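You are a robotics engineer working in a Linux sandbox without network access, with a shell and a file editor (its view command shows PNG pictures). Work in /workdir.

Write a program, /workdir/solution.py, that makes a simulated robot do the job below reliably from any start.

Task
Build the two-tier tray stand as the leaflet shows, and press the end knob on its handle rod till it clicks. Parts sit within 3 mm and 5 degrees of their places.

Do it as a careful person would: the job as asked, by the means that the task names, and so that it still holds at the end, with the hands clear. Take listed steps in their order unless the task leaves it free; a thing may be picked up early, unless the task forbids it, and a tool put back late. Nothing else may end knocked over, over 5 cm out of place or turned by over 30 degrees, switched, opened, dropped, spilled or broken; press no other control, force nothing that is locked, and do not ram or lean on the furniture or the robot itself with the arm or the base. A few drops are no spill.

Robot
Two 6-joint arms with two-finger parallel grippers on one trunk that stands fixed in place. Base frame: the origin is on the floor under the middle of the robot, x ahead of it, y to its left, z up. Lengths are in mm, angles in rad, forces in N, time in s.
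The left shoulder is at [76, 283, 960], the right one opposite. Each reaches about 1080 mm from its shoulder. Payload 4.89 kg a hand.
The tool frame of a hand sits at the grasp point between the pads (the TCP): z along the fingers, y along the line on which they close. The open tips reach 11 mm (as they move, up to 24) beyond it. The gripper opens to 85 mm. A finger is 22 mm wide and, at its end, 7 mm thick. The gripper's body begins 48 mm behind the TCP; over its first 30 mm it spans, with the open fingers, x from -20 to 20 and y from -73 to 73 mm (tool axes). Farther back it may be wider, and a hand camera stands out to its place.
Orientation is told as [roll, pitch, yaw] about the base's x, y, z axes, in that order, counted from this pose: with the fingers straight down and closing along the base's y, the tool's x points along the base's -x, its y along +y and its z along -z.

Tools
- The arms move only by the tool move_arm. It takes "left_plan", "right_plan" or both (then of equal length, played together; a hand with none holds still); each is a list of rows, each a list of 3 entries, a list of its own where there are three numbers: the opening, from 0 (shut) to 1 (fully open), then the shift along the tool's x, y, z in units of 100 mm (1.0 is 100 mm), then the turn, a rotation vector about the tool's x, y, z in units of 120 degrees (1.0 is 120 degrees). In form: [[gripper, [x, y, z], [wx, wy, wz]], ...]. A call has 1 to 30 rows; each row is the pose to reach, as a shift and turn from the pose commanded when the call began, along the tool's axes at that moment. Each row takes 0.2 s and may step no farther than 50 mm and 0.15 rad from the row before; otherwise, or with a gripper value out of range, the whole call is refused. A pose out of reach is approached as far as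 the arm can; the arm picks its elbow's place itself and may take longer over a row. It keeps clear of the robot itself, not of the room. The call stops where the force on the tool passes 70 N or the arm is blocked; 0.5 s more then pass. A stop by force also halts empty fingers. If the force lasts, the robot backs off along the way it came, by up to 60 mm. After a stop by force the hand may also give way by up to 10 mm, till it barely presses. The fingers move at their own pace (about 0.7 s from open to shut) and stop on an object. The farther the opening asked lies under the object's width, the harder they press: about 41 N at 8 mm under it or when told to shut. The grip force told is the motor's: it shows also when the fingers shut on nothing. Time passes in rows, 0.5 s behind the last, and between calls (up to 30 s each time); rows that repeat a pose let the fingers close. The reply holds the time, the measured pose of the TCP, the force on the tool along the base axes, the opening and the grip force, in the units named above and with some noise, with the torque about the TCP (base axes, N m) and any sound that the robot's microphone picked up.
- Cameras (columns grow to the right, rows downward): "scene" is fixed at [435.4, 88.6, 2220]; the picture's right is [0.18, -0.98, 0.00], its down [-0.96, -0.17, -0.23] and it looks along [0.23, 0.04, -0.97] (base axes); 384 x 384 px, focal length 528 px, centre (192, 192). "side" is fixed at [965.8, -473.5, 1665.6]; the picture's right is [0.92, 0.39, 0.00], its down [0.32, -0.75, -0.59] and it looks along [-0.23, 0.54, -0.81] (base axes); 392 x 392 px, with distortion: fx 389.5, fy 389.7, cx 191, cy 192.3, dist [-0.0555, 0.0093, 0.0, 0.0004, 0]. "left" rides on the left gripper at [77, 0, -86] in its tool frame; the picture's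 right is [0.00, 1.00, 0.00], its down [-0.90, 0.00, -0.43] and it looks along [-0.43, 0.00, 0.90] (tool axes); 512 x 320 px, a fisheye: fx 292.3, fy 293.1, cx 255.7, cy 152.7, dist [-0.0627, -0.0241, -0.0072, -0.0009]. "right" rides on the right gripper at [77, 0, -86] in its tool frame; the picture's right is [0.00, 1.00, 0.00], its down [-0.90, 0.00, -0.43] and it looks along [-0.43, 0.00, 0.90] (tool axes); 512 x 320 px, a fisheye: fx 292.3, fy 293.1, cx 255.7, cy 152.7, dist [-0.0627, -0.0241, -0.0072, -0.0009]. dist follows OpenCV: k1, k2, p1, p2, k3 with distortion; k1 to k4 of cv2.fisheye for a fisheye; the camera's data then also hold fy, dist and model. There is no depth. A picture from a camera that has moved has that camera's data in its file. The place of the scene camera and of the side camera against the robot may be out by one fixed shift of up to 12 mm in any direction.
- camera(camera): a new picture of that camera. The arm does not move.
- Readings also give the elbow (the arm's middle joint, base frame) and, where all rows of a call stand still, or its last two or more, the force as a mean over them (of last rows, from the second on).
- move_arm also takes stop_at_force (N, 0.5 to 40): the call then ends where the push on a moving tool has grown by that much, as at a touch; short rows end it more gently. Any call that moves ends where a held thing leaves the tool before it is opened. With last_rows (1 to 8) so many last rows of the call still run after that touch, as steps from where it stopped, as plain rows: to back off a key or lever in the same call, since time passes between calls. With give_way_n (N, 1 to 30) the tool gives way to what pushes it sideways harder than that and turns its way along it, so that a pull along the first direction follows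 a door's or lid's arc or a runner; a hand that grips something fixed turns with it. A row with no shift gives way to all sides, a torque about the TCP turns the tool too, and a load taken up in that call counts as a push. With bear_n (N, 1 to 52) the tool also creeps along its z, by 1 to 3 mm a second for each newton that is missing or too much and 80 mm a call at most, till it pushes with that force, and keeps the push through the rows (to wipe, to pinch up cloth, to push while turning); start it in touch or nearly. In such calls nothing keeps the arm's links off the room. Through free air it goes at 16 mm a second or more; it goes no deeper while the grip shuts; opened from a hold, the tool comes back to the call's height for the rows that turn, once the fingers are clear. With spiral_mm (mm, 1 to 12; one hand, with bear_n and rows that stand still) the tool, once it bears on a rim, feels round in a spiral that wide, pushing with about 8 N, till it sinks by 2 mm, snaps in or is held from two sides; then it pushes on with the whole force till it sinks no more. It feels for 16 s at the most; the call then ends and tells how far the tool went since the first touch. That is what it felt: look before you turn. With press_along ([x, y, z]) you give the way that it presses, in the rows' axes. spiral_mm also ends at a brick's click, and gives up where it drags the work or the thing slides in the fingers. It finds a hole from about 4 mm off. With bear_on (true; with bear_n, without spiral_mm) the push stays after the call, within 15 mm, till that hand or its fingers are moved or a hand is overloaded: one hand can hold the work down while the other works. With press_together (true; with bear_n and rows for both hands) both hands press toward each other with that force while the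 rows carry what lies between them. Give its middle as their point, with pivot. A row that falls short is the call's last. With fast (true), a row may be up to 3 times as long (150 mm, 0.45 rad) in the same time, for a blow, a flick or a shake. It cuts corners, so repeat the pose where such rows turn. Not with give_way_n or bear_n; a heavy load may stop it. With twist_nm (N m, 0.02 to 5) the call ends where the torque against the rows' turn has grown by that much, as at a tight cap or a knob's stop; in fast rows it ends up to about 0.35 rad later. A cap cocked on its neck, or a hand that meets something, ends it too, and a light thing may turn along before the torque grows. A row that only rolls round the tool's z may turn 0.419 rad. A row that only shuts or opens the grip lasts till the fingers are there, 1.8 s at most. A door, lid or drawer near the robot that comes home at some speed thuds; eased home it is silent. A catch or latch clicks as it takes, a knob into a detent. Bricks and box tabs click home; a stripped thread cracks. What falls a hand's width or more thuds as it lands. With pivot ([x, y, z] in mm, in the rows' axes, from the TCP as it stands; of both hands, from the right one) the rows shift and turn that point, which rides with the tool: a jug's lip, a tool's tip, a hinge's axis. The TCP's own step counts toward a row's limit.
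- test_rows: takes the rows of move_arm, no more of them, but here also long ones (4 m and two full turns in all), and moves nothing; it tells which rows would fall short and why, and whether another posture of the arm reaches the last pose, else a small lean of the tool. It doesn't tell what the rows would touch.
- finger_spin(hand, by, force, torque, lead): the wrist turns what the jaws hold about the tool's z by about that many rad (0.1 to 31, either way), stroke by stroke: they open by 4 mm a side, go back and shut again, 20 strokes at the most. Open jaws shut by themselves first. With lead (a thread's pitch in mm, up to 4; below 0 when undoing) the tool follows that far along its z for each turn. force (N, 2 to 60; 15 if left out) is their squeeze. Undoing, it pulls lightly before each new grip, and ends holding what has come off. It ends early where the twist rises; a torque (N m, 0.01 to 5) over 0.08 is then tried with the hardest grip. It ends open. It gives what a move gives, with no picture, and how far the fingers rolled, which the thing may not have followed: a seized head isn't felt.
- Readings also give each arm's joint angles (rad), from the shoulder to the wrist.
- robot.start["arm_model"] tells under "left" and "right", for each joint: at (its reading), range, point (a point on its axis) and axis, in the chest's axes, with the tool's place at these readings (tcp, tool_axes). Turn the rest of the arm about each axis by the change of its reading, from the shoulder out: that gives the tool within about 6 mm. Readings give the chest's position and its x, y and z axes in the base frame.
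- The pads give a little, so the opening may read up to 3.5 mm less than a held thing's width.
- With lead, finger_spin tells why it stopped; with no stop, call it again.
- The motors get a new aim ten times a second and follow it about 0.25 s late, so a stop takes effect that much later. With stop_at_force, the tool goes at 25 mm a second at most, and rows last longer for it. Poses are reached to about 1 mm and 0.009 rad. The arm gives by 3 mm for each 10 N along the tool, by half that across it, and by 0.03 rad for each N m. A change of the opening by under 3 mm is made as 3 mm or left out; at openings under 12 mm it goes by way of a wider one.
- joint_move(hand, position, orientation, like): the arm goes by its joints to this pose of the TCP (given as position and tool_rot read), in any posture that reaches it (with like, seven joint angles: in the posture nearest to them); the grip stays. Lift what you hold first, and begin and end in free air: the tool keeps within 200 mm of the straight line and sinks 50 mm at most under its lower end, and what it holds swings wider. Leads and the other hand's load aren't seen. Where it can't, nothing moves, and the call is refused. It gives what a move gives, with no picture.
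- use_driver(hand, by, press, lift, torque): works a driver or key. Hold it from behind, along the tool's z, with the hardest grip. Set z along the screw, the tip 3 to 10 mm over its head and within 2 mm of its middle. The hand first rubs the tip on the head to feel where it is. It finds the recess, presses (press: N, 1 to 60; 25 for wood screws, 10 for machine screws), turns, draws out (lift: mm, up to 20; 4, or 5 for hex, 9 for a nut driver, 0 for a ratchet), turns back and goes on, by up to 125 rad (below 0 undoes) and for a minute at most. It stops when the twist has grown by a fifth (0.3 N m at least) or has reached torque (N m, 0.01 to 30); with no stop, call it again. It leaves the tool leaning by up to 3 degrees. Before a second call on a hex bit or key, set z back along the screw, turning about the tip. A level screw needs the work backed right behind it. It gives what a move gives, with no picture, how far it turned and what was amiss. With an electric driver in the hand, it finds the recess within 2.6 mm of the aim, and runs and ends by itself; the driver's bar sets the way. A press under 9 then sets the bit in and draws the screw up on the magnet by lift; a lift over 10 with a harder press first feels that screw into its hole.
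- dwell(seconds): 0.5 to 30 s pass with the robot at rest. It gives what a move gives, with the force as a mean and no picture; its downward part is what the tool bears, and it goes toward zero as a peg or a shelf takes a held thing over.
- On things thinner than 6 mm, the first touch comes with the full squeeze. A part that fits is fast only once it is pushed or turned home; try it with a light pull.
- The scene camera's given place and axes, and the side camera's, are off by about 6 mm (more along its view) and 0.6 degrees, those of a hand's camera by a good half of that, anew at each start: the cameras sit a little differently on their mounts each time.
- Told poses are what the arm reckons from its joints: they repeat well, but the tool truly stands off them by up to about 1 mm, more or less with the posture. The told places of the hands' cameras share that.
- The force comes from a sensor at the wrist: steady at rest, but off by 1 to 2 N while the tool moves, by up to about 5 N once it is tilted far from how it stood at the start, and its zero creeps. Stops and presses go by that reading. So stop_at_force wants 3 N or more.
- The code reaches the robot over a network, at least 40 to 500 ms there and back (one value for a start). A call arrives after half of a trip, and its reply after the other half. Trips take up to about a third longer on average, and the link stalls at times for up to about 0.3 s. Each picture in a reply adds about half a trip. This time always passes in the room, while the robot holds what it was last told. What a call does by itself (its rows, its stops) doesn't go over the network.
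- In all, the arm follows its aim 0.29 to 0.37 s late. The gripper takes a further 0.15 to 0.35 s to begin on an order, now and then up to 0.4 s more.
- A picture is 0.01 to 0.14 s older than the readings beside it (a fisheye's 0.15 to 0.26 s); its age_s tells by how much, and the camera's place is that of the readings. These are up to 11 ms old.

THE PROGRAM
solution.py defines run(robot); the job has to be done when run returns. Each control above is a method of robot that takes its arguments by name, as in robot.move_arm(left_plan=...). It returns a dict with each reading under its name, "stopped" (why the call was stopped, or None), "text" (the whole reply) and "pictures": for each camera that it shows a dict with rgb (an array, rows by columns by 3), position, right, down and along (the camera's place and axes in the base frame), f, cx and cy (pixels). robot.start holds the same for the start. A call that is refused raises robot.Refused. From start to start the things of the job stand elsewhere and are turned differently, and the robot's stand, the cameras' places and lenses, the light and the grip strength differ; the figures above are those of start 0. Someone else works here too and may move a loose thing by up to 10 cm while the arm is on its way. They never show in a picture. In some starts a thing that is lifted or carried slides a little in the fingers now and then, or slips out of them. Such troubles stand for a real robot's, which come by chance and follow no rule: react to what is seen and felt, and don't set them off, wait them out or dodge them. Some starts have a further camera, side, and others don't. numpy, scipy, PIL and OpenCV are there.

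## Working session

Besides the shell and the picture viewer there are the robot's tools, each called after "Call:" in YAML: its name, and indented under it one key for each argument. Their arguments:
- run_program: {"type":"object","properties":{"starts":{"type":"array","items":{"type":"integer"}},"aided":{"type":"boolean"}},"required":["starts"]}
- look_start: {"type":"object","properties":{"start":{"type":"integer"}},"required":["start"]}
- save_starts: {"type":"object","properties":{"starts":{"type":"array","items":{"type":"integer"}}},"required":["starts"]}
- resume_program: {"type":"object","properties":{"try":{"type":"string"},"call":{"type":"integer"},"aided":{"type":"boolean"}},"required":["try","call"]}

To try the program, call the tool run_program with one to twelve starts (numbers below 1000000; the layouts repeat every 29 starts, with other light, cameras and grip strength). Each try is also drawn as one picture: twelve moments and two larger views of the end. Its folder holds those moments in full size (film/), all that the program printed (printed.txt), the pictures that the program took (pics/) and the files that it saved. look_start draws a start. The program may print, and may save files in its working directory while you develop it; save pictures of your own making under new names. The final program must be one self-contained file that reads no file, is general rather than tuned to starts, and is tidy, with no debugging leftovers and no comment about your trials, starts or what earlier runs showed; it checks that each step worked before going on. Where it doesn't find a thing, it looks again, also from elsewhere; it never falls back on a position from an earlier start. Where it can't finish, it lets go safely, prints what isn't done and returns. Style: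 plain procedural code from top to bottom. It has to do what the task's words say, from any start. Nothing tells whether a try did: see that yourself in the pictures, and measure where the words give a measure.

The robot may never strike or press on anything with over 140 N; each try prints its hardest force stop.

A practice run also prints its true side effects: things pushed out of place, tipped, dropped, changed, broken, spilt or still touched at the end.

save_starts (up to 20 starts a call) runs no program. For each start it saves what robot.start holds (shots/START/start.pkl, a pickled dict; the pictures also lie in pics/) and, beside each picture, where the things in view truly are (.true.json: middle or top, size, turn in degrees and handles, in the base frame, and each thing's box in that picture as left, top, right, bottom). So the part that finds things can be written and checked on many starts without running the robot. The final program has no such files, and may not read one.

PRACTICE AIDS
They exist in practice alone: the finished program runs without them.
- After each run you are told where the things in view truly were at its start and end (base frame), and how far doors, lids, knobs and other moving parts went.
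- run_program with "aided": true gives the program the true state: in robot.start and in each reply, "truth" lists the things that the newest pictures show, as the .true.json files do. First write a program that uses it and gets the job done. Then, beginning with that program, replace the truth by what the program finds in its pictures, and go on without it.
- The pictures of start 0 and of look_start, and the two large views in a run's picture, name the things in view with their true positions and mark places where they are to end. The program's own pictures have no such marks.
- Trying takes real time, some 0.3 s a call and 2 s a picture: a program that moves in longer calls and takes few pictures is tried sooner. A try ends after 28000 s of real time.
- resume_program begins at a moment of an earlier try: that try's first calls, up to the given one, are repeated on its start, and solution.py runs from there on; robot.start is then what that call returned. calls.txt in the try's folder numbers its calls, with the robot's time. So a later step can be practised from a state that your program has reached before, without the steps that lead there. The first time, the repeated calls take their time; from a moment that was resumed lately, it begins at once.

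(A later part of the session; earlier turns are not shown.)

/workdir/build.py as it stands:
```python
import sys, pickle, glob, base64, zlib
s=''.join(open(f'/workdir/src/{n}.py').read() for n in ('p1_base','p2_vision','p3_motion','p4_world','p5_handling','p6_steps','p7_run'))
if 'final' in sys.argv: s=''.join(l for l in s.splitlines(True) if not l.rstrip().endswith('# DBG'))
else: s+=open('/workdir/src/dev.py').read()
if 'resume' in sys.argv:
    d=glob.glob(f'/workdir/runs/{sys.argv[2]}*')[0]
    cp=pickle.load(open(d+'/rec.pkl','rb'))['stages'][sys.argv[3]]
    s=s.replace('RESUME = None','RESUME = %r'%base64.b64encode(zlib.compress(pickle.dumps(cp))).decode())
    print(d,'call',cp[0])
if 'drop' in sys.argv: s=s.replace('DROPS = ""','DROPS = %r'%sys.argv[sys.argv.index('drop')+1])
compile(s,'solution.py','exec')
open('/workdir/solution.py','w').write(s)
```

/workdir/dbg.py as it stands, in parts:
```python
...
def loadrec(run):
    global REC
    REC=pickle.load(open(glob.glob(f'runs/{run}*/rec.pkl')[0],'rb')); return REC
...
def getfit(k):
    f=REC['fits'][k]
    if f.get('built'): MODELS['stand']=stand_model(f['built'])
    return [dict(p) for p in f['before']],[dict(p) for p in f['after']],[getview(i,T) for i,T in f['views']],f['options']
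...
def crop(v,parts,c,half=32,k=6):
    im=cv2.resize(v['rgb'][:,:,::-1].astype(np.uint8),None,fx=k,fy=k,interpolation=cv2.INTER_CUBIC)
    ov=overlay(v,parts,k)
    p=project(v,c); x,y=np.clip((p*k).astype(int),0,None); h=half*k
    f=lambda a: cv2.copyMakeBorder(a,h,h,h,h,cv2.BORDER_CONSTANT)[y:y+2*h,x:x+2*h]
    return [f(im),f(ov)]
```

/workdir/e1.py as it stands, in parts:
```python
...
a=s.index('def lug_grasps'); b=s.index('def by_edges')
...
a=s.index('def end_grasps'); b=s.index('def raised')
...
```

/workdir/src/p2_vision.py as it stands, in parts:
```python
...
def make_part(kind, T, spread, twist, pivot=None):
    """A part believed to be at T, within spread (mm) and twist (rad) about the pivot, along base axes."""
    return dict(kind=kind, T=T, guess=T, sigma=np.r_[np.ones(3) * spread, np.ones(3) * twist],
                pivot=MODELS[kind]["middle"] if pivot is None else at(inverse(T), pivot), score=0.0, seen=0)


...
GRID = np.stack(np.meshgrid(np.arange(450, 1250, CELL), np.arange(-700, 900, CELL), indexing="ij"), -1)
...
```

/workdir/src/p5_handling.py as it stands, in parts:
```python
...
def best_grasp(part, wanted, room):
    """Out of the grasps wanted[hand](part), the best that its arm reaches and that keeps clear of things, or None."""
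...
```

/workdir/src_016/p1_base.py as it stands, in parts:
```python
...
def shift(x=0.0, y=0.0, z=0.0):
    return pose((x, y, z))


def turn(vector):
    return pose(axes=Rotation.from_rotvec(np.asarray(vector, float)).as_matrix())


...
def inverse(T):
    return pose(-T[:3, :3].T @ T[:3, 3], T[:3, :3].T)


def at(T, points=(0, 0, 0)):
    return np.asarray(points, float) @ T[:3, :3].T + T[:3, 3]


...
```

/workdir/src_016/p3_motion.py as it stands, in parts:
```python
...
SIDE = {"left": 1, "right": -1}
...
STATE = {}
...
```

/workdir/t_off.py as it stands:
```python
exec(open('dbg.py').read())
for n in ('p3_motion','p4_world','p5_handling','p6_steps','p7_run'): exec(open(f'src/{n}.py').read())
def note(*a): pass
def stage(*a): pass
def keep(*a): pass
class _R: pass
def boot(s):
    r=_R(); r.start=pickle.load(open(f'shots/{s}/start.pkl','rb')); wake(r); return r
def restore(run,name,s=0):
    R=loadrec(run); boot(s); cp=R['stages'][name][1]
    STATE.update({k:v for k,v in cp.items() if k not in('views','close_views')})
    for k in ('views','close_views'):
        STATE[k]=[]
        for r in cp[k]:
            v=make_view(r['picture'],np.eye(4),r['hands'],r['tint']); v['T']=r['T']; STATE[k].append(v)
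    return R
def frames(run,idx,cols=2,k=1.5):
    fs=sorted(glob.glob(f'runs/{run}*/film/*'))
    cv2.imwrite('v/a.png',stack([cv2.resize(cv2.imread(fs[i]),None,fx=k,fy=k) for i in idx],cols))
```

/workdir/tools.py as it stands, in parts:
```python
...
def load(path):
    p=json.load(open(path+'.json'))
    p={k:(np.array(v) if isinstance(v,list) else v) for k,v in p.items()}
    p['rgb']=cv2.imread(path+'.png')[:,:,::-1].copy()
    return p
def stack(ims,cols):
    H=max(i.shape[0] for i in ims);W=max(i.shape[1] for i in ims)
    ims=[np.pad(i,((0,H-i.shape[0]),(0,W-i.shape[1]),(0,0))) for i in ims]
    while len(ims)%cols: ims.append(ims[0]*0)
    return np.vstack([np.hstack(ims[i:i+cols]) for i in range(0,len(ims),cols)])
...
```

View /workdir/v/a.png

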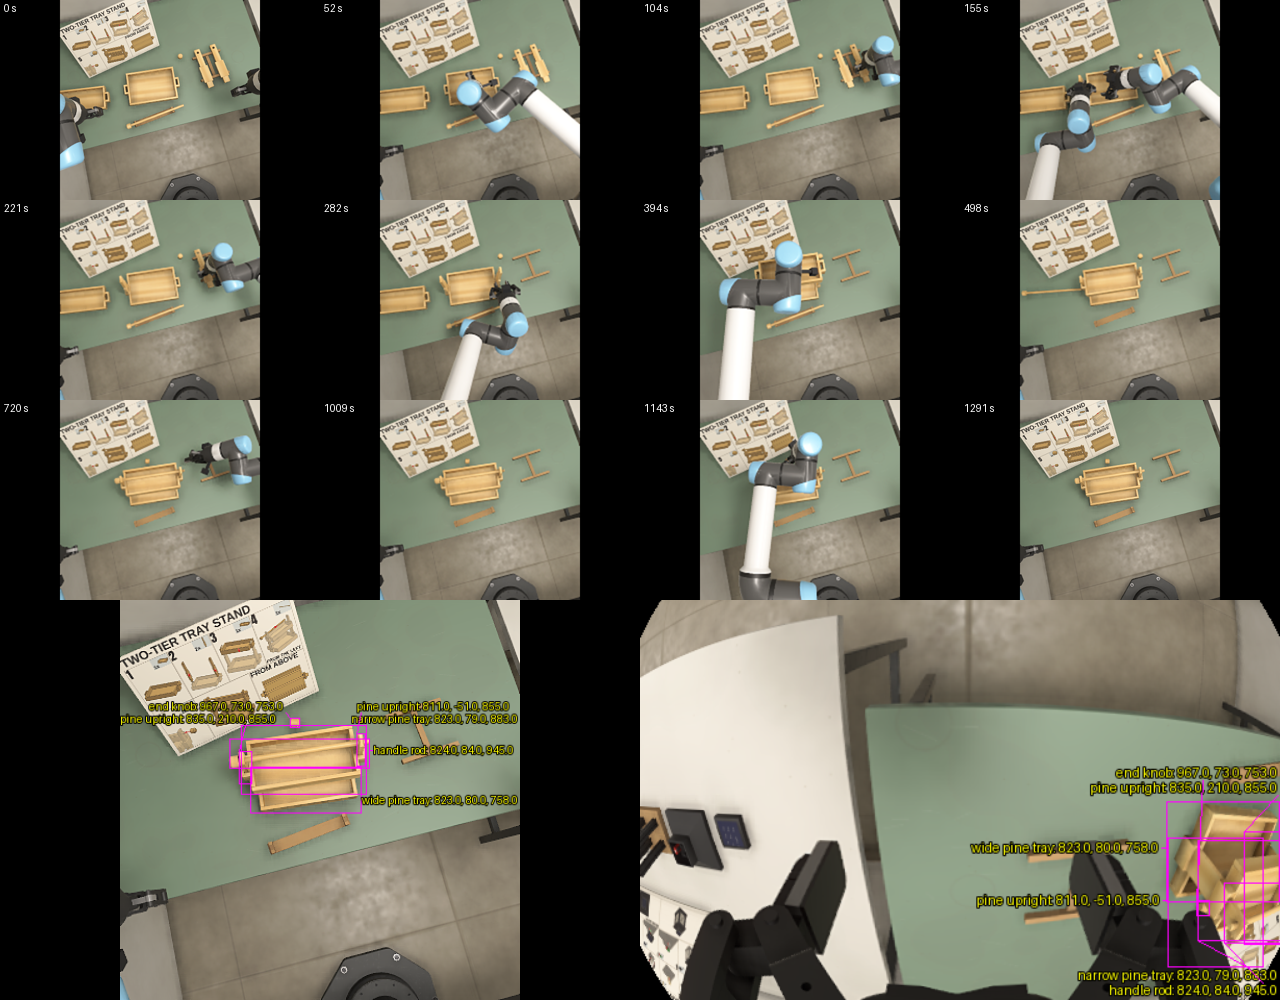

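```bash
cd /workdir && cat > t1.py <<'E'
exec(open('/workdir/t_off.py').read())
R=restore('016_start23','wide',23)
room=np.full(GRID.shape[:2],100.,np.float32)
for x in (997,1022):
  for y in (-30,53,130):
    for yaw in (-0.5,0,0.3):
        p=make_part('wide',shift(x,y,STATE['table'])@turn(Z*yaw),1,1)
        t=time.time(); g=best_grasp(p,dict.fromkeys(SIDE,any_grasps),room)
        print(x,y,yaw,g and (g['hand'],at(inverse(p['T'])@g['T']).round(),g['T'][:3,2].round(2),round(g['cost'],1)),round(time.time()-t,1))
E
python3 t1.py; python3 build.py drop upright:right:0.35:2:40,upright:left:0.35:2:30,knob:right:0.6:2:30,rod:left:0.5:2:40,narrow:left:0.4:2:30
```

```text
997 -30 -0.5 ('right', array([-80., -10.,  37.]), array([ 0.27,  0.5 , -0.83]), 2.4) 0.3
997 -30 0 ('right', array([-80., -10.,  37.]), array([ 0.  ,  0.56, -0.83]), 2.4) 0.3
997 -30 0.3 ('left', array([-80.,  10.,  37.]), array([ 0.17, -0.54, -0.83]), 2.4) 0.3
997 53 -0.5 ('right', array([-80., -10.,  37.]), array([ 0.27,  0.5 , -0.83]), 2.4) 0.3
997 53 0 ('left', array([-80.,  10.,  37.]), array([ 0.  , -0.56, -0.83]), 2.4) 0.3
997 53 0.3 ('left', array([-80.,  10.,  37.]), array([ 0.17, -0.54, -0.83]), 2.4) 0.3
997 130 -0.5 ('left', array([-80.,  -5.,  37.]), array([ 0.14,  0.26, -0.96]), 1.2) 0.3
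997 130 0 ('left', array([-80.,   5.,  37.]), array([ 0.  , -0.3 , -0.96]), 1.2) 0.3
997 130 0.3 ('left', array([-80.,   5.,  37.]), array([ 0.09, -0.28, -0.96]), 1.2) 0.3
1022 -30 -0.5 ('right', array([-80., -10.,  37.]), array([ 0.27,  0.5 , -0.83]), 2.4) 0.3
1022 -30 0 ('right', array([-80., -16.,  35.]), array([ 0.  ,  0.78, -0.62]), 3.6) 0.3
1022 -30 0.3 ('left', array([-81.,  16.,  35.]), array([ 0.23, -0.75, -0.62]), 3.6) 0.3
1022 53 -0.5 ('right', array([-80., -16.,  35.]), array([ 0.38,  0.69, -0.62]), 3.6) 0.3
1022 53 0 ('left', array([-80.,  16.,  35.]), array([ 0.  , -0.78, -0.62]), 3.6) 0.3
1022 53 0.3 ('left', array([-80.,  10.,  37.]), array([ 0.17, -0.54, -0.83]), 2.4) 0.3
1022 130 -0.5 ('left', array([ -10., -130.,   36.]), array([ 0.5 , -0.27, -0.83]), 5.4) 0.3
1022 130 0 ('left', array([-80.,  10.,  37.]), array([ 0.  , -0.56, -0.83]), 2.4) 0.3
1022 130 0.3 ('left', array([-80.,  10.,  37.]), array([ 0.17, -0.54, -0.83]), 2.4) 0.3
```

Call:
run_program:
  starts: [19,5,23,26]
  aided: true

```text
start 19: the program ran to its end; ended at 769 s after 323 calls; force stops 0; side effects: none; picture: runs/017_start19/film.png
truly, at the start (base frame, mm): wide pine tray middle [825.0, 166.0, 758.0], turned 79.0 degrees; narrow pine tray middle [793.0, 500.0, 758.0], turned 163.0 degrees; pine upright middle [842.0, -102.0, 761.0], turned -179.0 degrees; pine upright middle [843.0, -192.0, 761.0], turned -179.0 degrees; handle rod middle [660.0, 171.0, 764.0], turned -174.0 degrees; end knob middle [667.0, -34.0, 751.0], turned 24.0 degrees; rod rest middle [658.0, 178.0, 752.0], turned -84.0 degrees; batten rest middle [849.0, -147.0, 748.0], turned -89.0 degrees
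truly, at the end (base frame, mm): wide pine tray middle [838.0, 96.0, 758.0], turned 91.0 degrees; narrow pine tray middle [904.0, 289.0, 802.0], turned -167.0 degrees; pine upright middle [841.0, -35.0, 855.0], turned -89.0 degrees; pine upright middle [837.0, 225.0, 855.0], turned -89.0 degrees; handle rod middle [660.0, 171.0, 764.0], turned -174.0 degrees; end knob middle [667.0, -34.0, 751.0], turned 24.0 degrees; rod rest middle [658.0, 178.0, 752.0], turned -84.0 degrees
narrow: the part slipped out of the left hand
narrow: no narrow is to be seen
narrow: no narrow is to be seen
narrow: no narrow is to be seen
narrow: no narrow is to be seen
narrow: no narrow is to be seen
Not done: narrow, rod, knob

start 5: the program ran to its end; ended at 1660 s after 598 calls; force stops 0; side effects: none; picture: runs/017_start5/film.png
truly, at the start (base frame, mm): wide pine tray middle [880.0, 144.0, 758.0], turned -90.0 degrees; narrow pine tray middle [887.0, 438.0, 758.0], turned -25.0 degrees; pine upright middle [731.0, -140.0, 761.0], turned -151.0 degrees; pine upright middle [775.0, -219.0, 761.0], turned -151.0 degrees; handle rod middle [666.0, 180.0, 764.0], turned -180.0 degrees; end knob middle [912.0, -49.0, 751.0], turned 131.0 degrees; batten rest middle [759.0, -177.0, 748.0], turned -61.0 degrees; rod rest middle [666.0, 186.0, 752.0], turned -90.0 degrees
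truly, at the end (base frame, mm): wide pine tray middle [839.0, 123.0, 758.0], turned -90.0 degrees; narrow pine tray middle [838.0, 124.0, 883.0], turned 90.0 degrees; pine upright middle [839.0, 254.0, 855.0], turned -90.0 degrees; pine upright middle [839.0, -8.0, 855.0], turned -90.0 degrees; handle rod middle [839.0, 130.0, 945.0], turned 0.0 degrees; end knob middle [791.0, -18.0, 755.0], turned -11.0 degrees; rod rest middle [666.0, 186.0, 752.0], turned -90.0 degrees
left upright: the part slipped out of the left hand
knob: the part slipped out of the right hand
knob: the hands cannot get at the knob
knob: the hands cannot get at the knob
knob: the hands cannot get at the knob
knob: the hands cannot get at the knob
knob: the hands cannot get at the knob
Not done: knob

start 23: the program ran to its end; ended at 5959 s after 1826 calls; force stops 0; side effects: none; picture: runs/017_start23/film.png
truly, at the start (base frame, mm): wide pine tray middle [918.0, 77.0, 758.0], turned -88.0 degrees; narrow pine tray middle [897.0, 416.0, 758.0], turned 149.0 degrees; pine upright middle [898.0, -161.0, 761.0], turned 156.0 degrees; pine upright middle [862.0, -243.0, 761.0], turned 156.0 degrees; handle rod middle [691.0, 150.0, 764.0], turned -178.0 degrees; end knob middle [931.0, -392.0, 751.0], turned -116.0 degrees; rod rest middle [690.0, 156.0, 752.0], turned -88.0 degrees
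truly, at the end (base frame, mm): wide pine tray middle [839.0, 99.0, 758.0], turned -90.0 degrees; narrow pine tray middle [839.0, 98.0, 883.0], turned 90.0 degrees; pine upright middle [840.0, -32.0, 855.0], turned -90.0 degrees; pine upright middle [839.0, 230.0, 855.0], turned -90.0 degrees; handle rod middle [840.0, 104.0, 945.0], turned -180.0 degrees; end knob middle [1012.0, -1073.0, 751.0], turned 5.0 degrees; rod rest middle [690.0, 156.0, 752.0], turned -88.0 degrees
rod: the part slipped out of the left hand
knob: the part slipped out of the right hand
knob: no knob is to be seen
knob: the hands cannot get at the knob
knob: the hands cannot get at the knob
knob: the hands cannot get at the knob
knob: no knob is to be seen
Not done: knob

start 26: the program ran to its end; ended at 681 s after 351 calls; force stops 0; side effects: none; picture: runs/017_start26/film.png
truly, at the start (base frame, mm): wide pine tray middle [876.0, 87.0, 758.0], turned 101.0 degrees; narrow pine tray middle [839.0, 461.0, 758.0], turned -19.0 degrees; pine upright middle [813.0, -207.0, 761.0], turned 164.0 degrees; pine upright middle [787.0, -294.0, 761.0], turned 164.0 degrees; handle rod middle [731.0, 109.0, 764.0], turned -180.0 degrees; end knob middle [683.0, 84.0, 751.0], turned 42.0 degrees; batten rest middle [806.0, -252.0, 748.0], turned -106.0 degrees; rod rest middle [730.0, 115.0, 752.0], turned -90.0 degrees
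truly, at the end (base frame, mm): wide pine tray middle [860.0, 97.0, 758.0], turned 90.0 degrees; narrow pine tray middle [860.0, 96.0, 883.0], turned -90.0 degrees; pine upright middle [860.0, -34.0, 855.0], turned -90.0 degrees; pine upright middle [860.0, 228.0, 855.0], turned -90.0 degrees; handle rod middle [860.0, 101.0, 945.0], turned 180.0 degrees; end knob middle [860.0, -53.0, 945.0], turned 0.0 degrees; batten rest middle [806.0, -252.0, 748.0], turned -106.0 degrees
rod: the part slipped out of the left hand
```

```bash
cd /workdir && for d in runs/015_start* runs/016_start* runs/017_start*; do echo $d; awk '/stage fetch knob/{f=1} f' $d/log.txt | grep -E "carry at|TEST DROP|located knob|TROUBLE" | head -6 | cut -c1-150; done 2>/dev/null | head -120
```

```text
runs/015_start18
289/f117 located knob [944.52, -167.52, 750.74] [-0.01, 0.02, 1.0] [0.97, 0.24, 0.01] 0.76
302/f121   carry at 841.59 0
303/f121 TEST DROP knob right [915.95, -150.5, 826.63] [-0.59, -0.25, 0.77]
306/f121 TROUBLE knob the part slipped out of the right hand 
333/f132 located knob [915.7, -136.7, 751.61] [-0.35, 0.94, 0.01] [-0.13, -0.03, -0.99] 0.78
348/f132 TROUBLE knob the hands cannot get at the knob 
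runs/015_start19
runs/015_start23
runs/015_start24
304/f124 located knob [952.41, -107.33, 752.16] [-0.36, -0.09, 0.93] [-0.2, 0.98, 0.02] 0.58
319/f128   carry at 891.77 0
321/f128 TEST DROP knob right [885.65, -112.46, 879.63] [-0.72, -0.36, 0.6]
324/f128 TROUBLE knob the part slipped out of the right hand 
352/f141 located knob [988.71, -151.41, 753.78] [-0.42, 0.28, 0.86] [0.83, 0.5, 0.24] 0.61
363/f148 located knob [986.81, -153.7, 756.29] [0.37, 0.93, -0.0] [0.15, -0.06, -0.99] 0.60
runs/015_start25
301/f113 located knob [669.54, -32.5, 752.28] [-0.02, 0.02, 1.0] [-0.53, -0.85, 0.0] 0.72
313/f117   carry at 842.95 0
runs/015_start26
289/f107 located knob [678.82, 84.41, 750.11] [-0.03, 0.0, 1.0] [-0.88, 0.48, -0.02] 0.81
301/f111   carry at 843.78 2
runs/015_start3
runs/015_start5
339/f134 located knob [911.15, -48.85, 752.46] [-0.06, -0.02, 1.0] [0.96, -0.27, 0.05] 0.72
352/f138   carry at 842.19 0
354/f138 TEST DROP knob right [873.4, -52.44, 832.11] [-0.69, -0.68, 0.26]
357/f138 TROUBLE knob the part slipped out of the right hand 
411/f171 located knob [688.0, -140.59, 752.69] [-0.04, -0.08, 1.0] [0.75, 0.65, 0.08] 0.59
421/f178 located knob [688.46, -140.25, 752.67] [-0.96, 0.27, -0.06] [0.06, 0.0, -1.0] 0.73
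runs/016_start18
344/f186 located knob [944.37, -167.29, 751.28] [-0.01, -0.0, 1.0] [1.0, 0.0, 0.01] 0.75
357/f190   carry at 841.98 0
358/f190 TEST DROP knob right [917.56, -152.32, 828.09] [-0.61, -0.2, 0.77]
361/f190 TROUBLE knob the part slipped out of the right hand 
388/f212 located knob [924.41, -144.69, 751.24] [-0.01, 0.01, 1.0] [1.0, -0.0, 0.01] 0.78
401/f216   carry at 841.84 0
runs/016_start19
runs/016_start23
295/f151 located knob [932.48, -391.92, 752.69] [-0.01, -0.01, 1.0] [1.0, 0.0, 0.01] 0.74
308/f155   carry at 842.50 0
309/f155 TEST DROP knob right [914.79, -323.9, 827.1] [-0.5, -0.19, 0.85]
312/f155 TROUBLE knob the part slipped out of the right hand 
339/f299 located knob [902.79, -487.56, 751.22] [-0.02, 0.01, 1.0] [1.0, -0.0, 0.02] 0.74
352/f303   carry at 842.46 0
runs/016_start24
325/f358 located knob [952.69, -107.06, 751.71] [-0.01, -0.0, 1.0] [1.0, 0.0, 0.01] 0.72
339/f362   carry at 841.81 0
340/f362 TROUBLE knob the part slipped out of the right hand 
368/f511 located knob [970.25, 75.13, 750.47] [-0.25, -0.97, -0.01] [0.0, 0.01, -1.0] 0.77
383/f511 TROUBLE knob the hands cannot get at the knob 
416/f670 located knob [966.14, 71.73, 751.96] [-0.3, -0.95, 0.02] [-0.0, -0.02, -1.0] 0.73
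runs/016_start3
276/f172 located knob [832.05, -368.04, 751.24] [-0.01, -0.0, 1.0] [1.0, 0.0, 0.01] 0.80
289/f176   carry at 841.89 0
runs/016_start5
runs/017_start19
runs/017_start23
312/f153 located knob [932.52, -392.05, 752.9] [-0.02, -0.01, 1.0] [1.0, -0.0, 0.02] 0.72
325/f157   carry at 842.80 0
326/f157 TEST DROP knob right [913.42, -323.07, 827.41] [-0.5, -0.14, 0.85]
329/f157 TROUBLE knob the part slipped out of the right hand 
390/f721 located knob [696.63, 50.4, 753.39] [1.0, 0.02, 0.0] [0.0, 0.0, -1.0] 0.65
468/f1687 TROUBLE knob no knob is to be seen 
runs/017_start26
295/f152 located knob [684.21, 83.74, 750.32] [-0.0, 0.0, 1.0] [1.0, 0.0, 0.0] 0.80
310/f290 located knob [685.97, -1.54, 750.5] [-0.01, -0.0, 1.0] [1.0, -0.0, 0.01] 0.80
324/f294   carry at 843.89 0
runs/017_start5
323/f297 located knob [910.89, -48.65, 751.91] [-0.0, -0.01, 1.0] [1.0, -0.0, 0.0] 0.71
336/f301   carry at 839.21 0
338/f301 TEST DROP knob right [871.84, -66.7, 829.62] [-0.84, -0.53, 0.1]
341/f301 TROUBLE knob the part slipped out of the right hand 
402/f852 located knob [785.03, -21.16, 752.01] [-0.94, 0.33, 0.01] [-0.01, 0.0, -1.0] 0.71
426/f991 located knob [790.81, -16.86, 754.34] [0.43, -0.9, 0.01] [0.0, -0.01, -1.0] 0.64
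```

```bash
cd /workdir && rm -f v/a.png && python3 -c "
import cv2,glob
from tools import stack
ims=[]
for r in ('017_start19','017_start5','017_start23'):
    ims.append(cv2.imread(f'runs/{r}/film.png')[600:,:640])
fs=sorted(glob.glob('runs/017_start19/pics/*_left.png'))
ims.append(cv2.resize(cv2.imread(fs[-1]),(640,400)))
cv2.imwrite('v/a.png',stack(ims,2))"; grep -E "TEST DROP|tried|TROUBLE" runs/017_start19/log.txt | tail -n +10 | awk '/TEST DROP/{f=1} f' | head -40
```

```text
149/f73 TEST DROP narrow left [824.06, 305.05, 1011.06] [-0.0, -0.01, 1.0]
152/f73 TROUBLE narrow the part slipped out of the left hand 
169/f79   tried narrow [822.58, 129.83, 1051.71] [0.04, 0.21, 0.98] 0.20 907.93
169/f80   tried narrow [831.19, 92.25, 1102.88] [0.01, -0.09, 1.0] 0.15 779.42
169/f81   tried narrow [821.62, 124.96, 1054.45] [0.06, 0.19, 0.98] 0.22 908.37
169/f82   tried narrow [823.43, 126.08, 1050.81] [0.03, 0.23, 0.97] 0.21 897.54
169/f83   tried narrow [833.06, 114.78, 1117.17] [0.02, -0.11, 0.99] 0.13 789.64
169/f84   tried narrow [818.03, 120.42, 1089.5] [-0.08, -0.01, 1.0] 0.16 869.98
169/f85   tried narrow [830.33, 107.58, 1108.48] [0.13, -0.05, 0.99] 0.15 809.43
169/f86   tried narrow [828.24, 111.05, 1108.96] [0.01, -0.04, 1.0] 0.16 809.64
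175/f87   tried narrow [916.14, 269.1, 736.29] [0.12, -0.5, 0.86] 0.37 909.88
175/f88   tried narrow [908.25, 268.18, 763.25] [-0.11, 0.48, 0.87] 0.38 1095.52
175/f89   tried narrow [916.62, 275.01, 769.03] [-0.14, 0.58, 0.8] 0.46 978.92
175/f90   tried narrow [907.64, 269.88, 773.87] [-0.14, 0.6, 0.79] 0.44 1001.49
175/f91   tried narrow [905.81, 268.27, 773.65] [-0.19, 0.56, 0.81] 0.33 1029.82
175/f92   tried narrow [919.15, 275.19, 769.07] [-0.16, 0.58, 0.8] 0.44 959.44
175/f93   tried narrow [908.38, 268.19, 763.12] [-0.11, 0.48, 0.87] 0.38 1097.95
175/f94   tried narrow [905.76, 269.65, 775.72] [0.14, -0.61, -0.78] 0.49 775.61
175/f95   tried narrow [905.72, 269.61, 775.69] [0.14, -0.6, -0.78] 0.49 775.96
175/f96   tried narrow [919.83, 273.23, 775.41] [0.14, -0.61, -0.78] 0.47 748.05
175/f97   tried narrow [906.86, 268.07, 763.72] [0.11, -0.49, -0.87] 0.38 803.19
175/f98   tried narrow [916.26, 269.07, 735.52] [-0.12, 0.49, -0.86] 0.50 638.51
195/f100   tried narrow [1003.37, 246.01, 730.89] [-0.62, -0.13, 0.78] 0.27 511.14
195/f101   tried narrow [972.01, 221.37, 782.74] [-0.09, -0.56, 0.82] 0.24 704.02
195/f102   tried narrow [1007.68, 250.75, 728.38] [-0.59, -0.22, 0.77] 0.28 492.04
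195/f103   tried narrow [1003.73, 246.32, 730.7] [-0.62, -0.13, 0.77] 0.27 509.32
195/f104   tried narrow [995.45, 237.84, 752.61] [-0.36, -0.09, 0.93] 0.32 512.05
195/f105   tried narrow [1005.4, 246.68, 729.82] [-0.63, -0.12, 0.77] 0.26 524.37
195/f106   tried narrow [1001.56, 246.55, 728.74] [-0.6, -0.15, 0.79] 0.24 502.37
195/f107   tried narrow [1007.21, 248.07, 728.53] [-0.58, -0.22, 0.79] 0.31 490.74
195/f108   tried narrow [978.99, 225.46, 786.11] [0.15, 0.55, -0.82] 0.34 420.10
195/f109   tried narrow [1005.8, 245.45, 728.66] [0.63, 0.14, -0.77] 0.25 363.75
195/f110   tried narrow [1003.15, 246.56, 728.69] [0.58, 0.09, -0.81] 0.29 355.44
195/f111   tried narrow [1004.5, 247.49, 727.66] [0.55, 0.15, -0.82] 0.33 347.77
195/f112   tried narrow [1010.45, 251.28, 725.19] [0.57, 0.29, -0.77] 0.27 347.75
195/f113   tried narrow [997.67, 237.5, 754.36] [0.39, 0.04, -0.92] 0.29 355.22
195/f114   tried narrow [1009.07, 248.92, 727.86] [0.57, 0.26, -0.78] 0.35 346.23
195/f114 TROUBLE narrow no narrow is to be seen 
226/f121   tried narrow [1011.24, 245.96, 737.62] [-0.43, -0.08, 0.9] 0.28 537.82
226/f122   tried narrow [1008.91, 244.06, 742.89] [-0.42, -0.07, 0.91] 0.27 540.98
```

View /workdir/v/a.png

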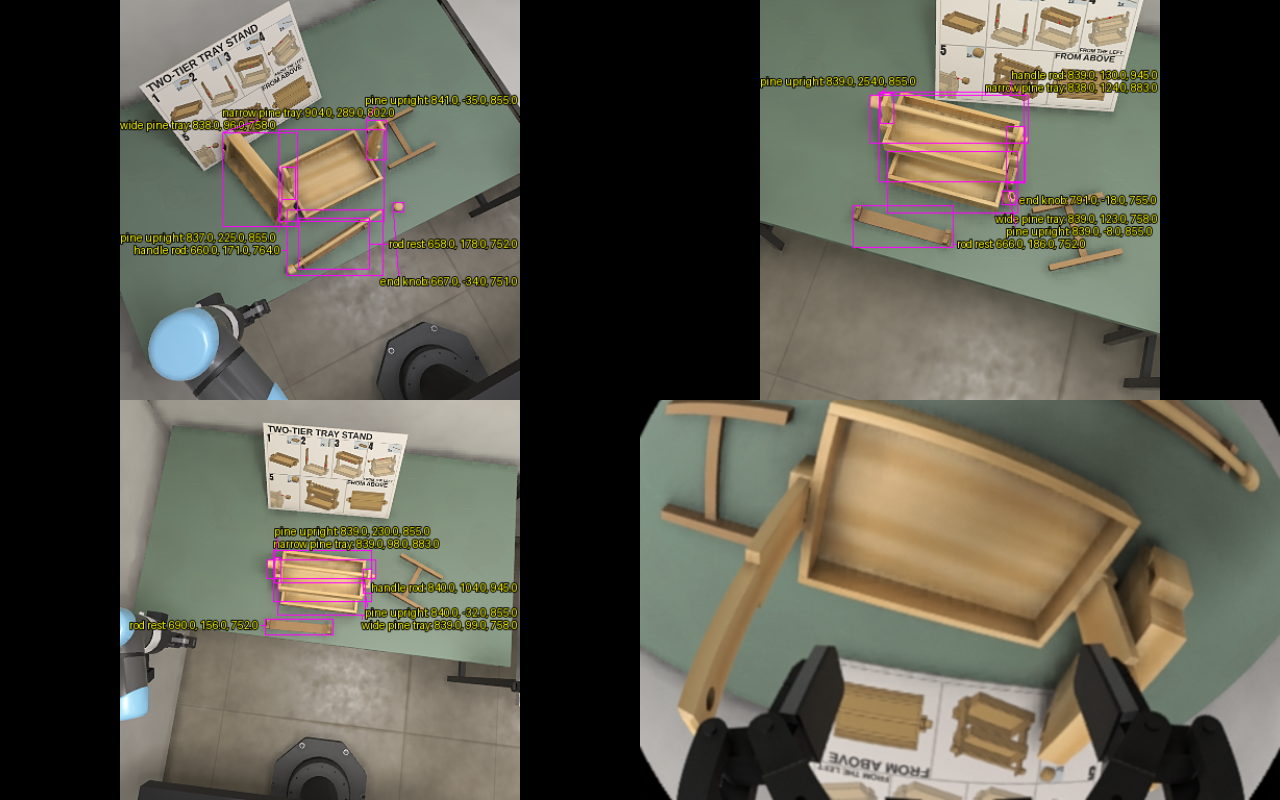

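```bash
cd /workdir && for x in 012_start1:253 012_start11:141 012_start14:137 014_start25:61 015_start3:79 016_start18:174 016_start24:155 016_start24:340; do r=${x%:*}; c=${x#*:}; echo "== $r"; awk -F/ -v c=$c '$1>=c-3 && $1<=c' runs/$r/log.txt | grep -v tried | cut -c1-210 | tail -6; done
```

```text
== 012_start1
250/f91     parts wide:(0.97 190 [-0.0063, -0.0061, 0.0034]) left upright:(0.00 0 [0.0, -0.0, -0.0]) right upright:(0.81 265 [-0.07, 0.35, -0.0]) narrow:(0.91 551 [-0.22, 0.51, 0.11]) rod:(0.90 290 [-0.9, 0.59,
250/f91   in hand right knob change [0.04, -0.61, 0.28] [0.0039, 0.0041, 0.002] 0.83 77.55
250/f91   line up [-0.58, 0.65, -1.64] [0.0017, -0.0046, 0.0059]
253/f91   ! move_arm stopped in row 2 (right hand): the held thing left the tool; the commanded pose is now the measured one (stopped in row 2 (right hand): the held thing left the tool; the commanded pose is n
253/f91 TROUBLE knob the part slipped out of the right hand
253/f91 === stage trouble t 434.50
== 012_start11
140/f56 gripped narrow 8.80 [0.8, 0.6, 0.2] [0.08, -0.71, -0.18]
141/f56   ! move_arm stopped in row 6 (left hand): the held thing left the tool; the commanded pose is now the measured one (stopped in row 6 (left hand): the held thing left the tool; the commanded pose is now
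141/f56 TROUBLE narrow the part slipped out of the left hand
141/f56 === stage trouble t 252.20
== 012_start14
136/f56 gripped narrow 8.70 [0.2, 0.0, 0.6] [-0.05, -0.23, 1.02]
137/f56   ! move_arm stopped in row 16 (left hand): the held thing left the tool; the commanded pose is now the measured one (heard: thud stopped in row 16 (left hand): the held thing left the tool; the command
137/f56 TROUBLE narrow the part slipped out of the left hand
137/f56 === stage trouble t 235.00
== 014_start25
58/f42 gripped upright 46.00 [-0.2, 0.6, 0.9] [0.35, -0.4, -0.04]
60/f44   in hand right upright change [-0.35, 0.37, 1.65] [0.0034, 0.0057, 0.0027] 0.59 105.13
60/f44   carry at 865.45 0
61/f44   ! move_arm stopped in row 22 (right hand): the held thing left the tool; the commanded pose is now the measured one (stopped in row 22 (right hand): the held thing left the tool; the commanded pose is 
61/f44 TROUBLE left upright the part slipped out of the right hand 
61/f44 === stage trouble left upright 0 t 148.30
== 015_start3
78/f50 gripped upright 30.00 [-2.3, 0.3, 3.3] [0.73, 0.03, -1.65]
79/f50   ! move_arm stopped in row 5 (left hand): the held thing left the tool; the commanded pose is now the measured one (stopped in row 5 (left hand): the held thing left the tool; the commanded pose is now 
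79/f50 TROUBLE left upright the part slipped out of the left hand 
79/f50 === stage trouble left upright 1 t 185.60
== 016_start18
171/f96 gripped narrow 8.80 [-0.2, 0.1, 0.4] [-0.6, -1.12, 0.24]
173/f97   in hand left narrow change [-0.0, -0.3, 0.68] [-0.0056, -0.0004, 0.0005] 0.94 122.60
173/f97   carry at 1028.75 0
174/f97   ! move_arm stopped in row 6 (left hand): the held thing left the tool; the commanded pose is now the measured one (heard: thud stopped in row 6 (left hand): the held thing left the tool; the commanded
174/f97 TROUBLE narrow the part slipped out of the left hand 
174/f97 === stage trouble narrow 0 t 317.90
== 016_start24
152/f137 gripped narrow 8.70 [-0.6, 1.1, 1.0] [0.19, 0.14, 0.48]
154/f138   in hand left narrow change [-0.0, 0.42, 0.87] [0.0091, -0.0012, -0.0046] 0.91 128.82
154/f138   carry at 1028.28 0
155/f138   ! move_arm stopped in row 6 (left hand): the held thing left the tool; the commanded pose is now the measured one (heard: thud stopped in row 6 (left hand): the held thing left the tool; the commande
155/f138 TROUBLE narrow the part slipped out of the left hand 
155/f138 === stage trouble narrow 0 t 303.40
== 016_start24
339/f362   in hand right knob change [0.15, 2.26, -0.56] [-0.0026, 0.0007, 0.0003] 0.79 21.20
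339/f362   carry at 841.81 0
340/f362   ! move_arm stopped in row 14 (right hand): the held thing left the tool; the commanded pose is now the measured one (stopped in row 14 (right hand): the held thing left the tool; the commanded pose i
340/f362 TROUBLE knob the part slipped out of the right hand 
340/f362 === stage trouble knob 0 t 710.20
```

```bash
cd /workdir && python3 - <<'E'
import json,glob
f=sorted(glob.glob('shots/5/pics/*scene*.true.json'))[0]
for t in json.load(open(f)):
    print(t)
E
grep -E "BLOCKED|grasp|located|TROUBLE" runs/017_start5/log.txt | tail -32 | cut -c1-170;  grep -E "BLOCKED|grasp|located|TROUBLE|MOVED" runs/017_start23/log.txt | tail -32 | cut -c1-170
```

```text
time_s
things
205/f127 located narrow [886.6, 437.86, 756.69] [-0.0, -0.0, 1.0] [0.43, 0.9, 0.0] 0.89
205/f127   grasp 8.27 (left [862.77, 387.66, 773.46] [0.0, 0.0, -1.0] [-0.9, 0.43, -0.0] 25.00)
217/f131 located narrow [865.63, 385.76, 756.71] [-0.0, 0.0, 1.0] [0.43, 0.9, -0.0] 0.97
217/f131   grasp 8.53 (left [889.46, 435.88, 773.7] [0.0, -0.0, -1.0] [-0.9, 0.43, -0.0] 25.00)
254/f142 located rod [665.38, 179.19, 758.63] [-0.01, 1.0, 0.0] [-0.0, 0.0, -1.0] 0.91
254/f142   grasp 0.00 (left [664.43, 324.18, 773.42] [-0.0, 0.0, -1.0] [-0.01, 1.0, 0.0] 42)
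323/f297 located knob [910.89, -48.65, 751.91] [-0.0, -0.01, 1.0] [1.0, -0.0, 0.0] 0.71
323/f297   grasp 1.49 (right [908.7, -59.07, 766.51] [0.16, 0.77, -0.61] [0.13, 0.6, 0.79] 42)
341/f301 TROUBLE knob the part slipped out of the right hand 
402/f852 located knob [785.03, -21.16, 752.01] [-0.94, 0.33, 0.01] [-0.01, 0.0, -1.0] 0.71
402/f852   grasp 50.00 None
416/f852   grasp 17.49 (right [785.03, -37.15, 764.69] [-0.0, 0.78, -0.62] [0.0, -0.62, -0.78] 33)
426/f991 located knob [790.81, -16.86, 754.34] [0.43, -0.9, 0.01] [0.0, -0.01, -1.0] 0.64
426/f991   grasp 50.00 None
441/f991   grasp 50.00 None
441/f991 TROUBLE knob the hands cannot get at the knob 
461/f1269 located knob [791.18, -17.53, 753.63] [-0.34, 0.94, 0.0] [-0.0, -0.0, -1.0] 0.73
461/f1269   grasp 50.00 None
475/f1269   grasp 50.00 None
475/f1269 TROUBLE knob the hands cannot get at the knob 
509/f1548 located knob [788.24, -13.5, 757.71] [-0.95, -0.32, -0.0] [0.0, 0.0, -1.0] 0.64
509/f1548   grasp 50.00 None
523/f1548   grasp 50.00 None
523/f1548 TROUBLE knob the hands cannot get at the knob 
543/f1827 located knob [781.88, 0.48, 750.96] [1.0, -0.09, -0.0] [-0.0, 0.0, -1.0] 0.64
543/f1827   grasp 50.00 None
557/f1827   grasp 50.00 None
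557/f1827 TROUBLE knob the hands cannot get at the knob 
584/f1972 located knob [790.89, -18.46, 753.71] [-0.93, -0.38, -0.01] [0.01, 0.0, -1.0] 0.68
584/f1972   grasp 50.00 None
598/f1972   grasp 50.00 None
598/f1972 TROUBLE knob the hands cannot get at the knob 
1335/f10936   grasp 50.00 None
1350/f10936   grasp 7.74 (left [696.96, 51.01, 767.43] [-0.0, 0.0, -1.0] [-0.97, -0.26, 0.0] 42)
1352/f10937 MOVED?
1407/f11762 located knob [696.95, 50.42, 754.22] [0.91, 0.41, 0.0] [0.0, 0.0, -1.0] 0.67
1407/f11762   grasp 50.00 None
1422/f11762   grasp 7.77 (left [696.95, 50.42, 767.16] [0.0, -0.0, -1.0] [-0.97, -0.26, 0.0] 42)
1424/f11763 MOVED?
1471/f12454 located knob [696.41, 51.19, 754.65] [-0.0, 0.0, 1.0] [1.0, 0.0, 0.0] 0.65
1471/f12454   grasp 0.33 (right [687.98, 51.93, 771.28] [0.63, -0.05, -0.78] [0.77, -0.06, 0.63] 42)
1475/f12455 MOVED?
1490/f12731 located knob [698.48, 61.21, 753.38] [1.0, -0.09, -0.0] [-0.0, -0.0, -1.0] 0.64
1490/f12731   grasp 50.00 None
1504/f12731   grasp 7.52 (left [698.48, 61.21, 766.31] [0.0, 0.0, -1.0] [-1.0, 0.0, -0.0] 42)
1506/f12732 MOVED?
1547/f13249 located knob [696.6, 50.68, 753.84] [0.91, 0.41, 0.0] [0.0, 0.0, -1.0] 0.65
1547/f13249   grasp 50.00 None
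1562/f13249   grasp 7.75 (left [696.6, 50.68, 766.78] [-0.0, 0.0, -1.0] [-0.97, -0.26, 0.0] 42)
1564/f13250 MOVED?
1565/f13250 TROUBLE knob the hands cannot get at the knob 
1622/f13894 located knob [696.91, 50.78, 753.98] [0.91, 0.41, 0.0] [0.0, 0.0, -1.0] 0.65
1622/f13894   grasp 50.00 None
1637/f13894   grasp 7.77 (left [696.91, 50.78, 766.92] [0.0, -0.0, -1.0] [-0.97, -0.26, -0.0] 42)
1639/f13895 MOVED?
1686/f14583 located knob [697.15, 48.85, 754.22] [1.0, 0.02, 0.0] [0.0, 0.0, -1.0] 0.64
1686/f14583   grasp 50.00 None
1701/f14583   grasp 7.31 (left [697.15, 48.85, 767.15] [0.0, 0.0, -1.0] [-1.0, 0.0, 0.0] 42)
1703/f14584 MOVED?
1743/f15139 located knob [696.49, 50.84, 754.14] [0.91, 0.42, 0.0] [0.0, 0.0, -1.0] 0.63
1743/f15139   grasp 50.00 None
1758/f15139   grasp 7.75 (left [696.49, 50.84, 767.07] [0.0, -0.0, -1.0] [-0.97, -0.26, 0.0] 42)
1760/f15140 MOVED?
1822/f16109 TROUBLE knob no knob is to be seen 
```

```bash
cd /workdir && awk -F/ '$1>=416 && $1<=427' runs/017_start5/log.txt | grep -v tried | cut -c1-220 | head -20; python3 - <<'E'
import json,glob
f=sorted(glob.glob('shots/5/pics/*scene*.true.json'))[0]
for t in json.load(open(f))['things']:
    print(t)
E
cat > t1.py <<'E'
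exec(open('/workdir/t_off.py').read())
ims=[]
for run,f in (('017_start23',12454),('017_start5',991),('017_start5',852),('016_start24',811)):
    loadrec(run); b,a,vs,o=getfit(f)
    l=[x for x in open(f'runs/{run}/log.txt') if f'/f{f} located' in x][0]
    import re
    c=np.array(eval(re.findall(r'\[.*?\]',l)[0]))
    for v in vs[:3]: ims.append(crop(v,a,c,32,4)[0])
cv2.imwrite('v/a.png',stack(ims,6))
E
rm -f v/a.png; python3 t1.py
```

```text
416/f852   grasp 17.49 (right [785.03, -37.15, 764.69] [-0.0, 0.78, -0.62] [0.0, -0.62, -0.78] 33)
419/f853   again knob [791.06, -19.64, 755.75] 0.47 29.07
419/f853 MOVED?
426/f876   candidate knob [792.12, -17.83, 751.43] 0.61 0.42 89.92
426/f877   candidate knob [782.66, -85.93, 750.85] 0.57 0.24 104.56
426/f878   candidate knob [665.54, 86.64, 750.84] 0.56 0.40 57.27
426/f879   candidate knob [667.93, -157.9, 751.09] 0.55 0.14 34.70
426/f991 located knob [790.81, -16.86, 754.34] [0.43, -0.9, 0.01] [0.0, -0.01, -1.0] 0.64
426/f991   grasp 50.00 None
{'name': 'wide pine tray', 'centre': [880.0, 144.0, 758.0], 'size': [287.0, 170.0, 36.0], 'yaw': -90.0, 'tilt': 0, 'foot_top_z': [740.0, 776.0], 'box': [119, 91, 243, 185]}
{'name': 'narrow pine tray', 'centre': [887.0, 438.0, 758.0], 'size': [287.0, 120.0, 36.0], 'yaw': -25.0, 'tilt': 0, 'foot_top_z': [740.0, 776.0], 'box': [13, 53, 120, 155]}
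{'name': 'pine upright', 'centre': [731.0, -140.0, 761.0], 'size': [10.0, 46.0, 221.0], 'yaw': -151.0, 'tilt': 90, 'foot_top_z': [756.0, 766.0], 'box': [266, 180, 308, 277]}
{'name': 'pine upright', 'centre': [775.0, -219.0, 761.0], 'size': [10.0, 46.0, 221.0], 'yaw': -151.0, 'tilt': 90, 'foot_top_z': [756.0, 766.0], 'box': [304, 172, 346, 268]}
{'name': 'handle rod', 'centre': [666.0, 180.0, 764.0], 'size': [26.0, 26.0, 309.0], 'yaw': -180.0, 'tilt': 90, 'foot_top_z': [750.0, 778.0], 'box': [71, 193, 206, 236]}
{'name': 'end knob', 'centre': [912.0, -49.0, 751.0], 'size': [26.0, 26.0, 23.0], 'yaw': 131.0, 'tilt': 0, 'foot_top_z': [740.0, 763.0], 'box': [258, 140, 270, 153]}
{'name': 'batten rest', 'centre': [759.0, -177.0, 748.0], 'size': [160.0, 142.0, 16.0], 'yaw': -61.0, 'tilt': 0, 'foot_top_z': [740.0, 756.0], 'box': [260, 184, 330, 260]}
{'name': 'rod rest', 'centre': [666.0, 186.0, 752.0], 'size': [220.0, 30.0, 24.0], 'yaw': -90.0, 'tilt': 0, 'foot_top_z': [740.0, 764.0], 'box': [88, 197, 185, 237]}
```

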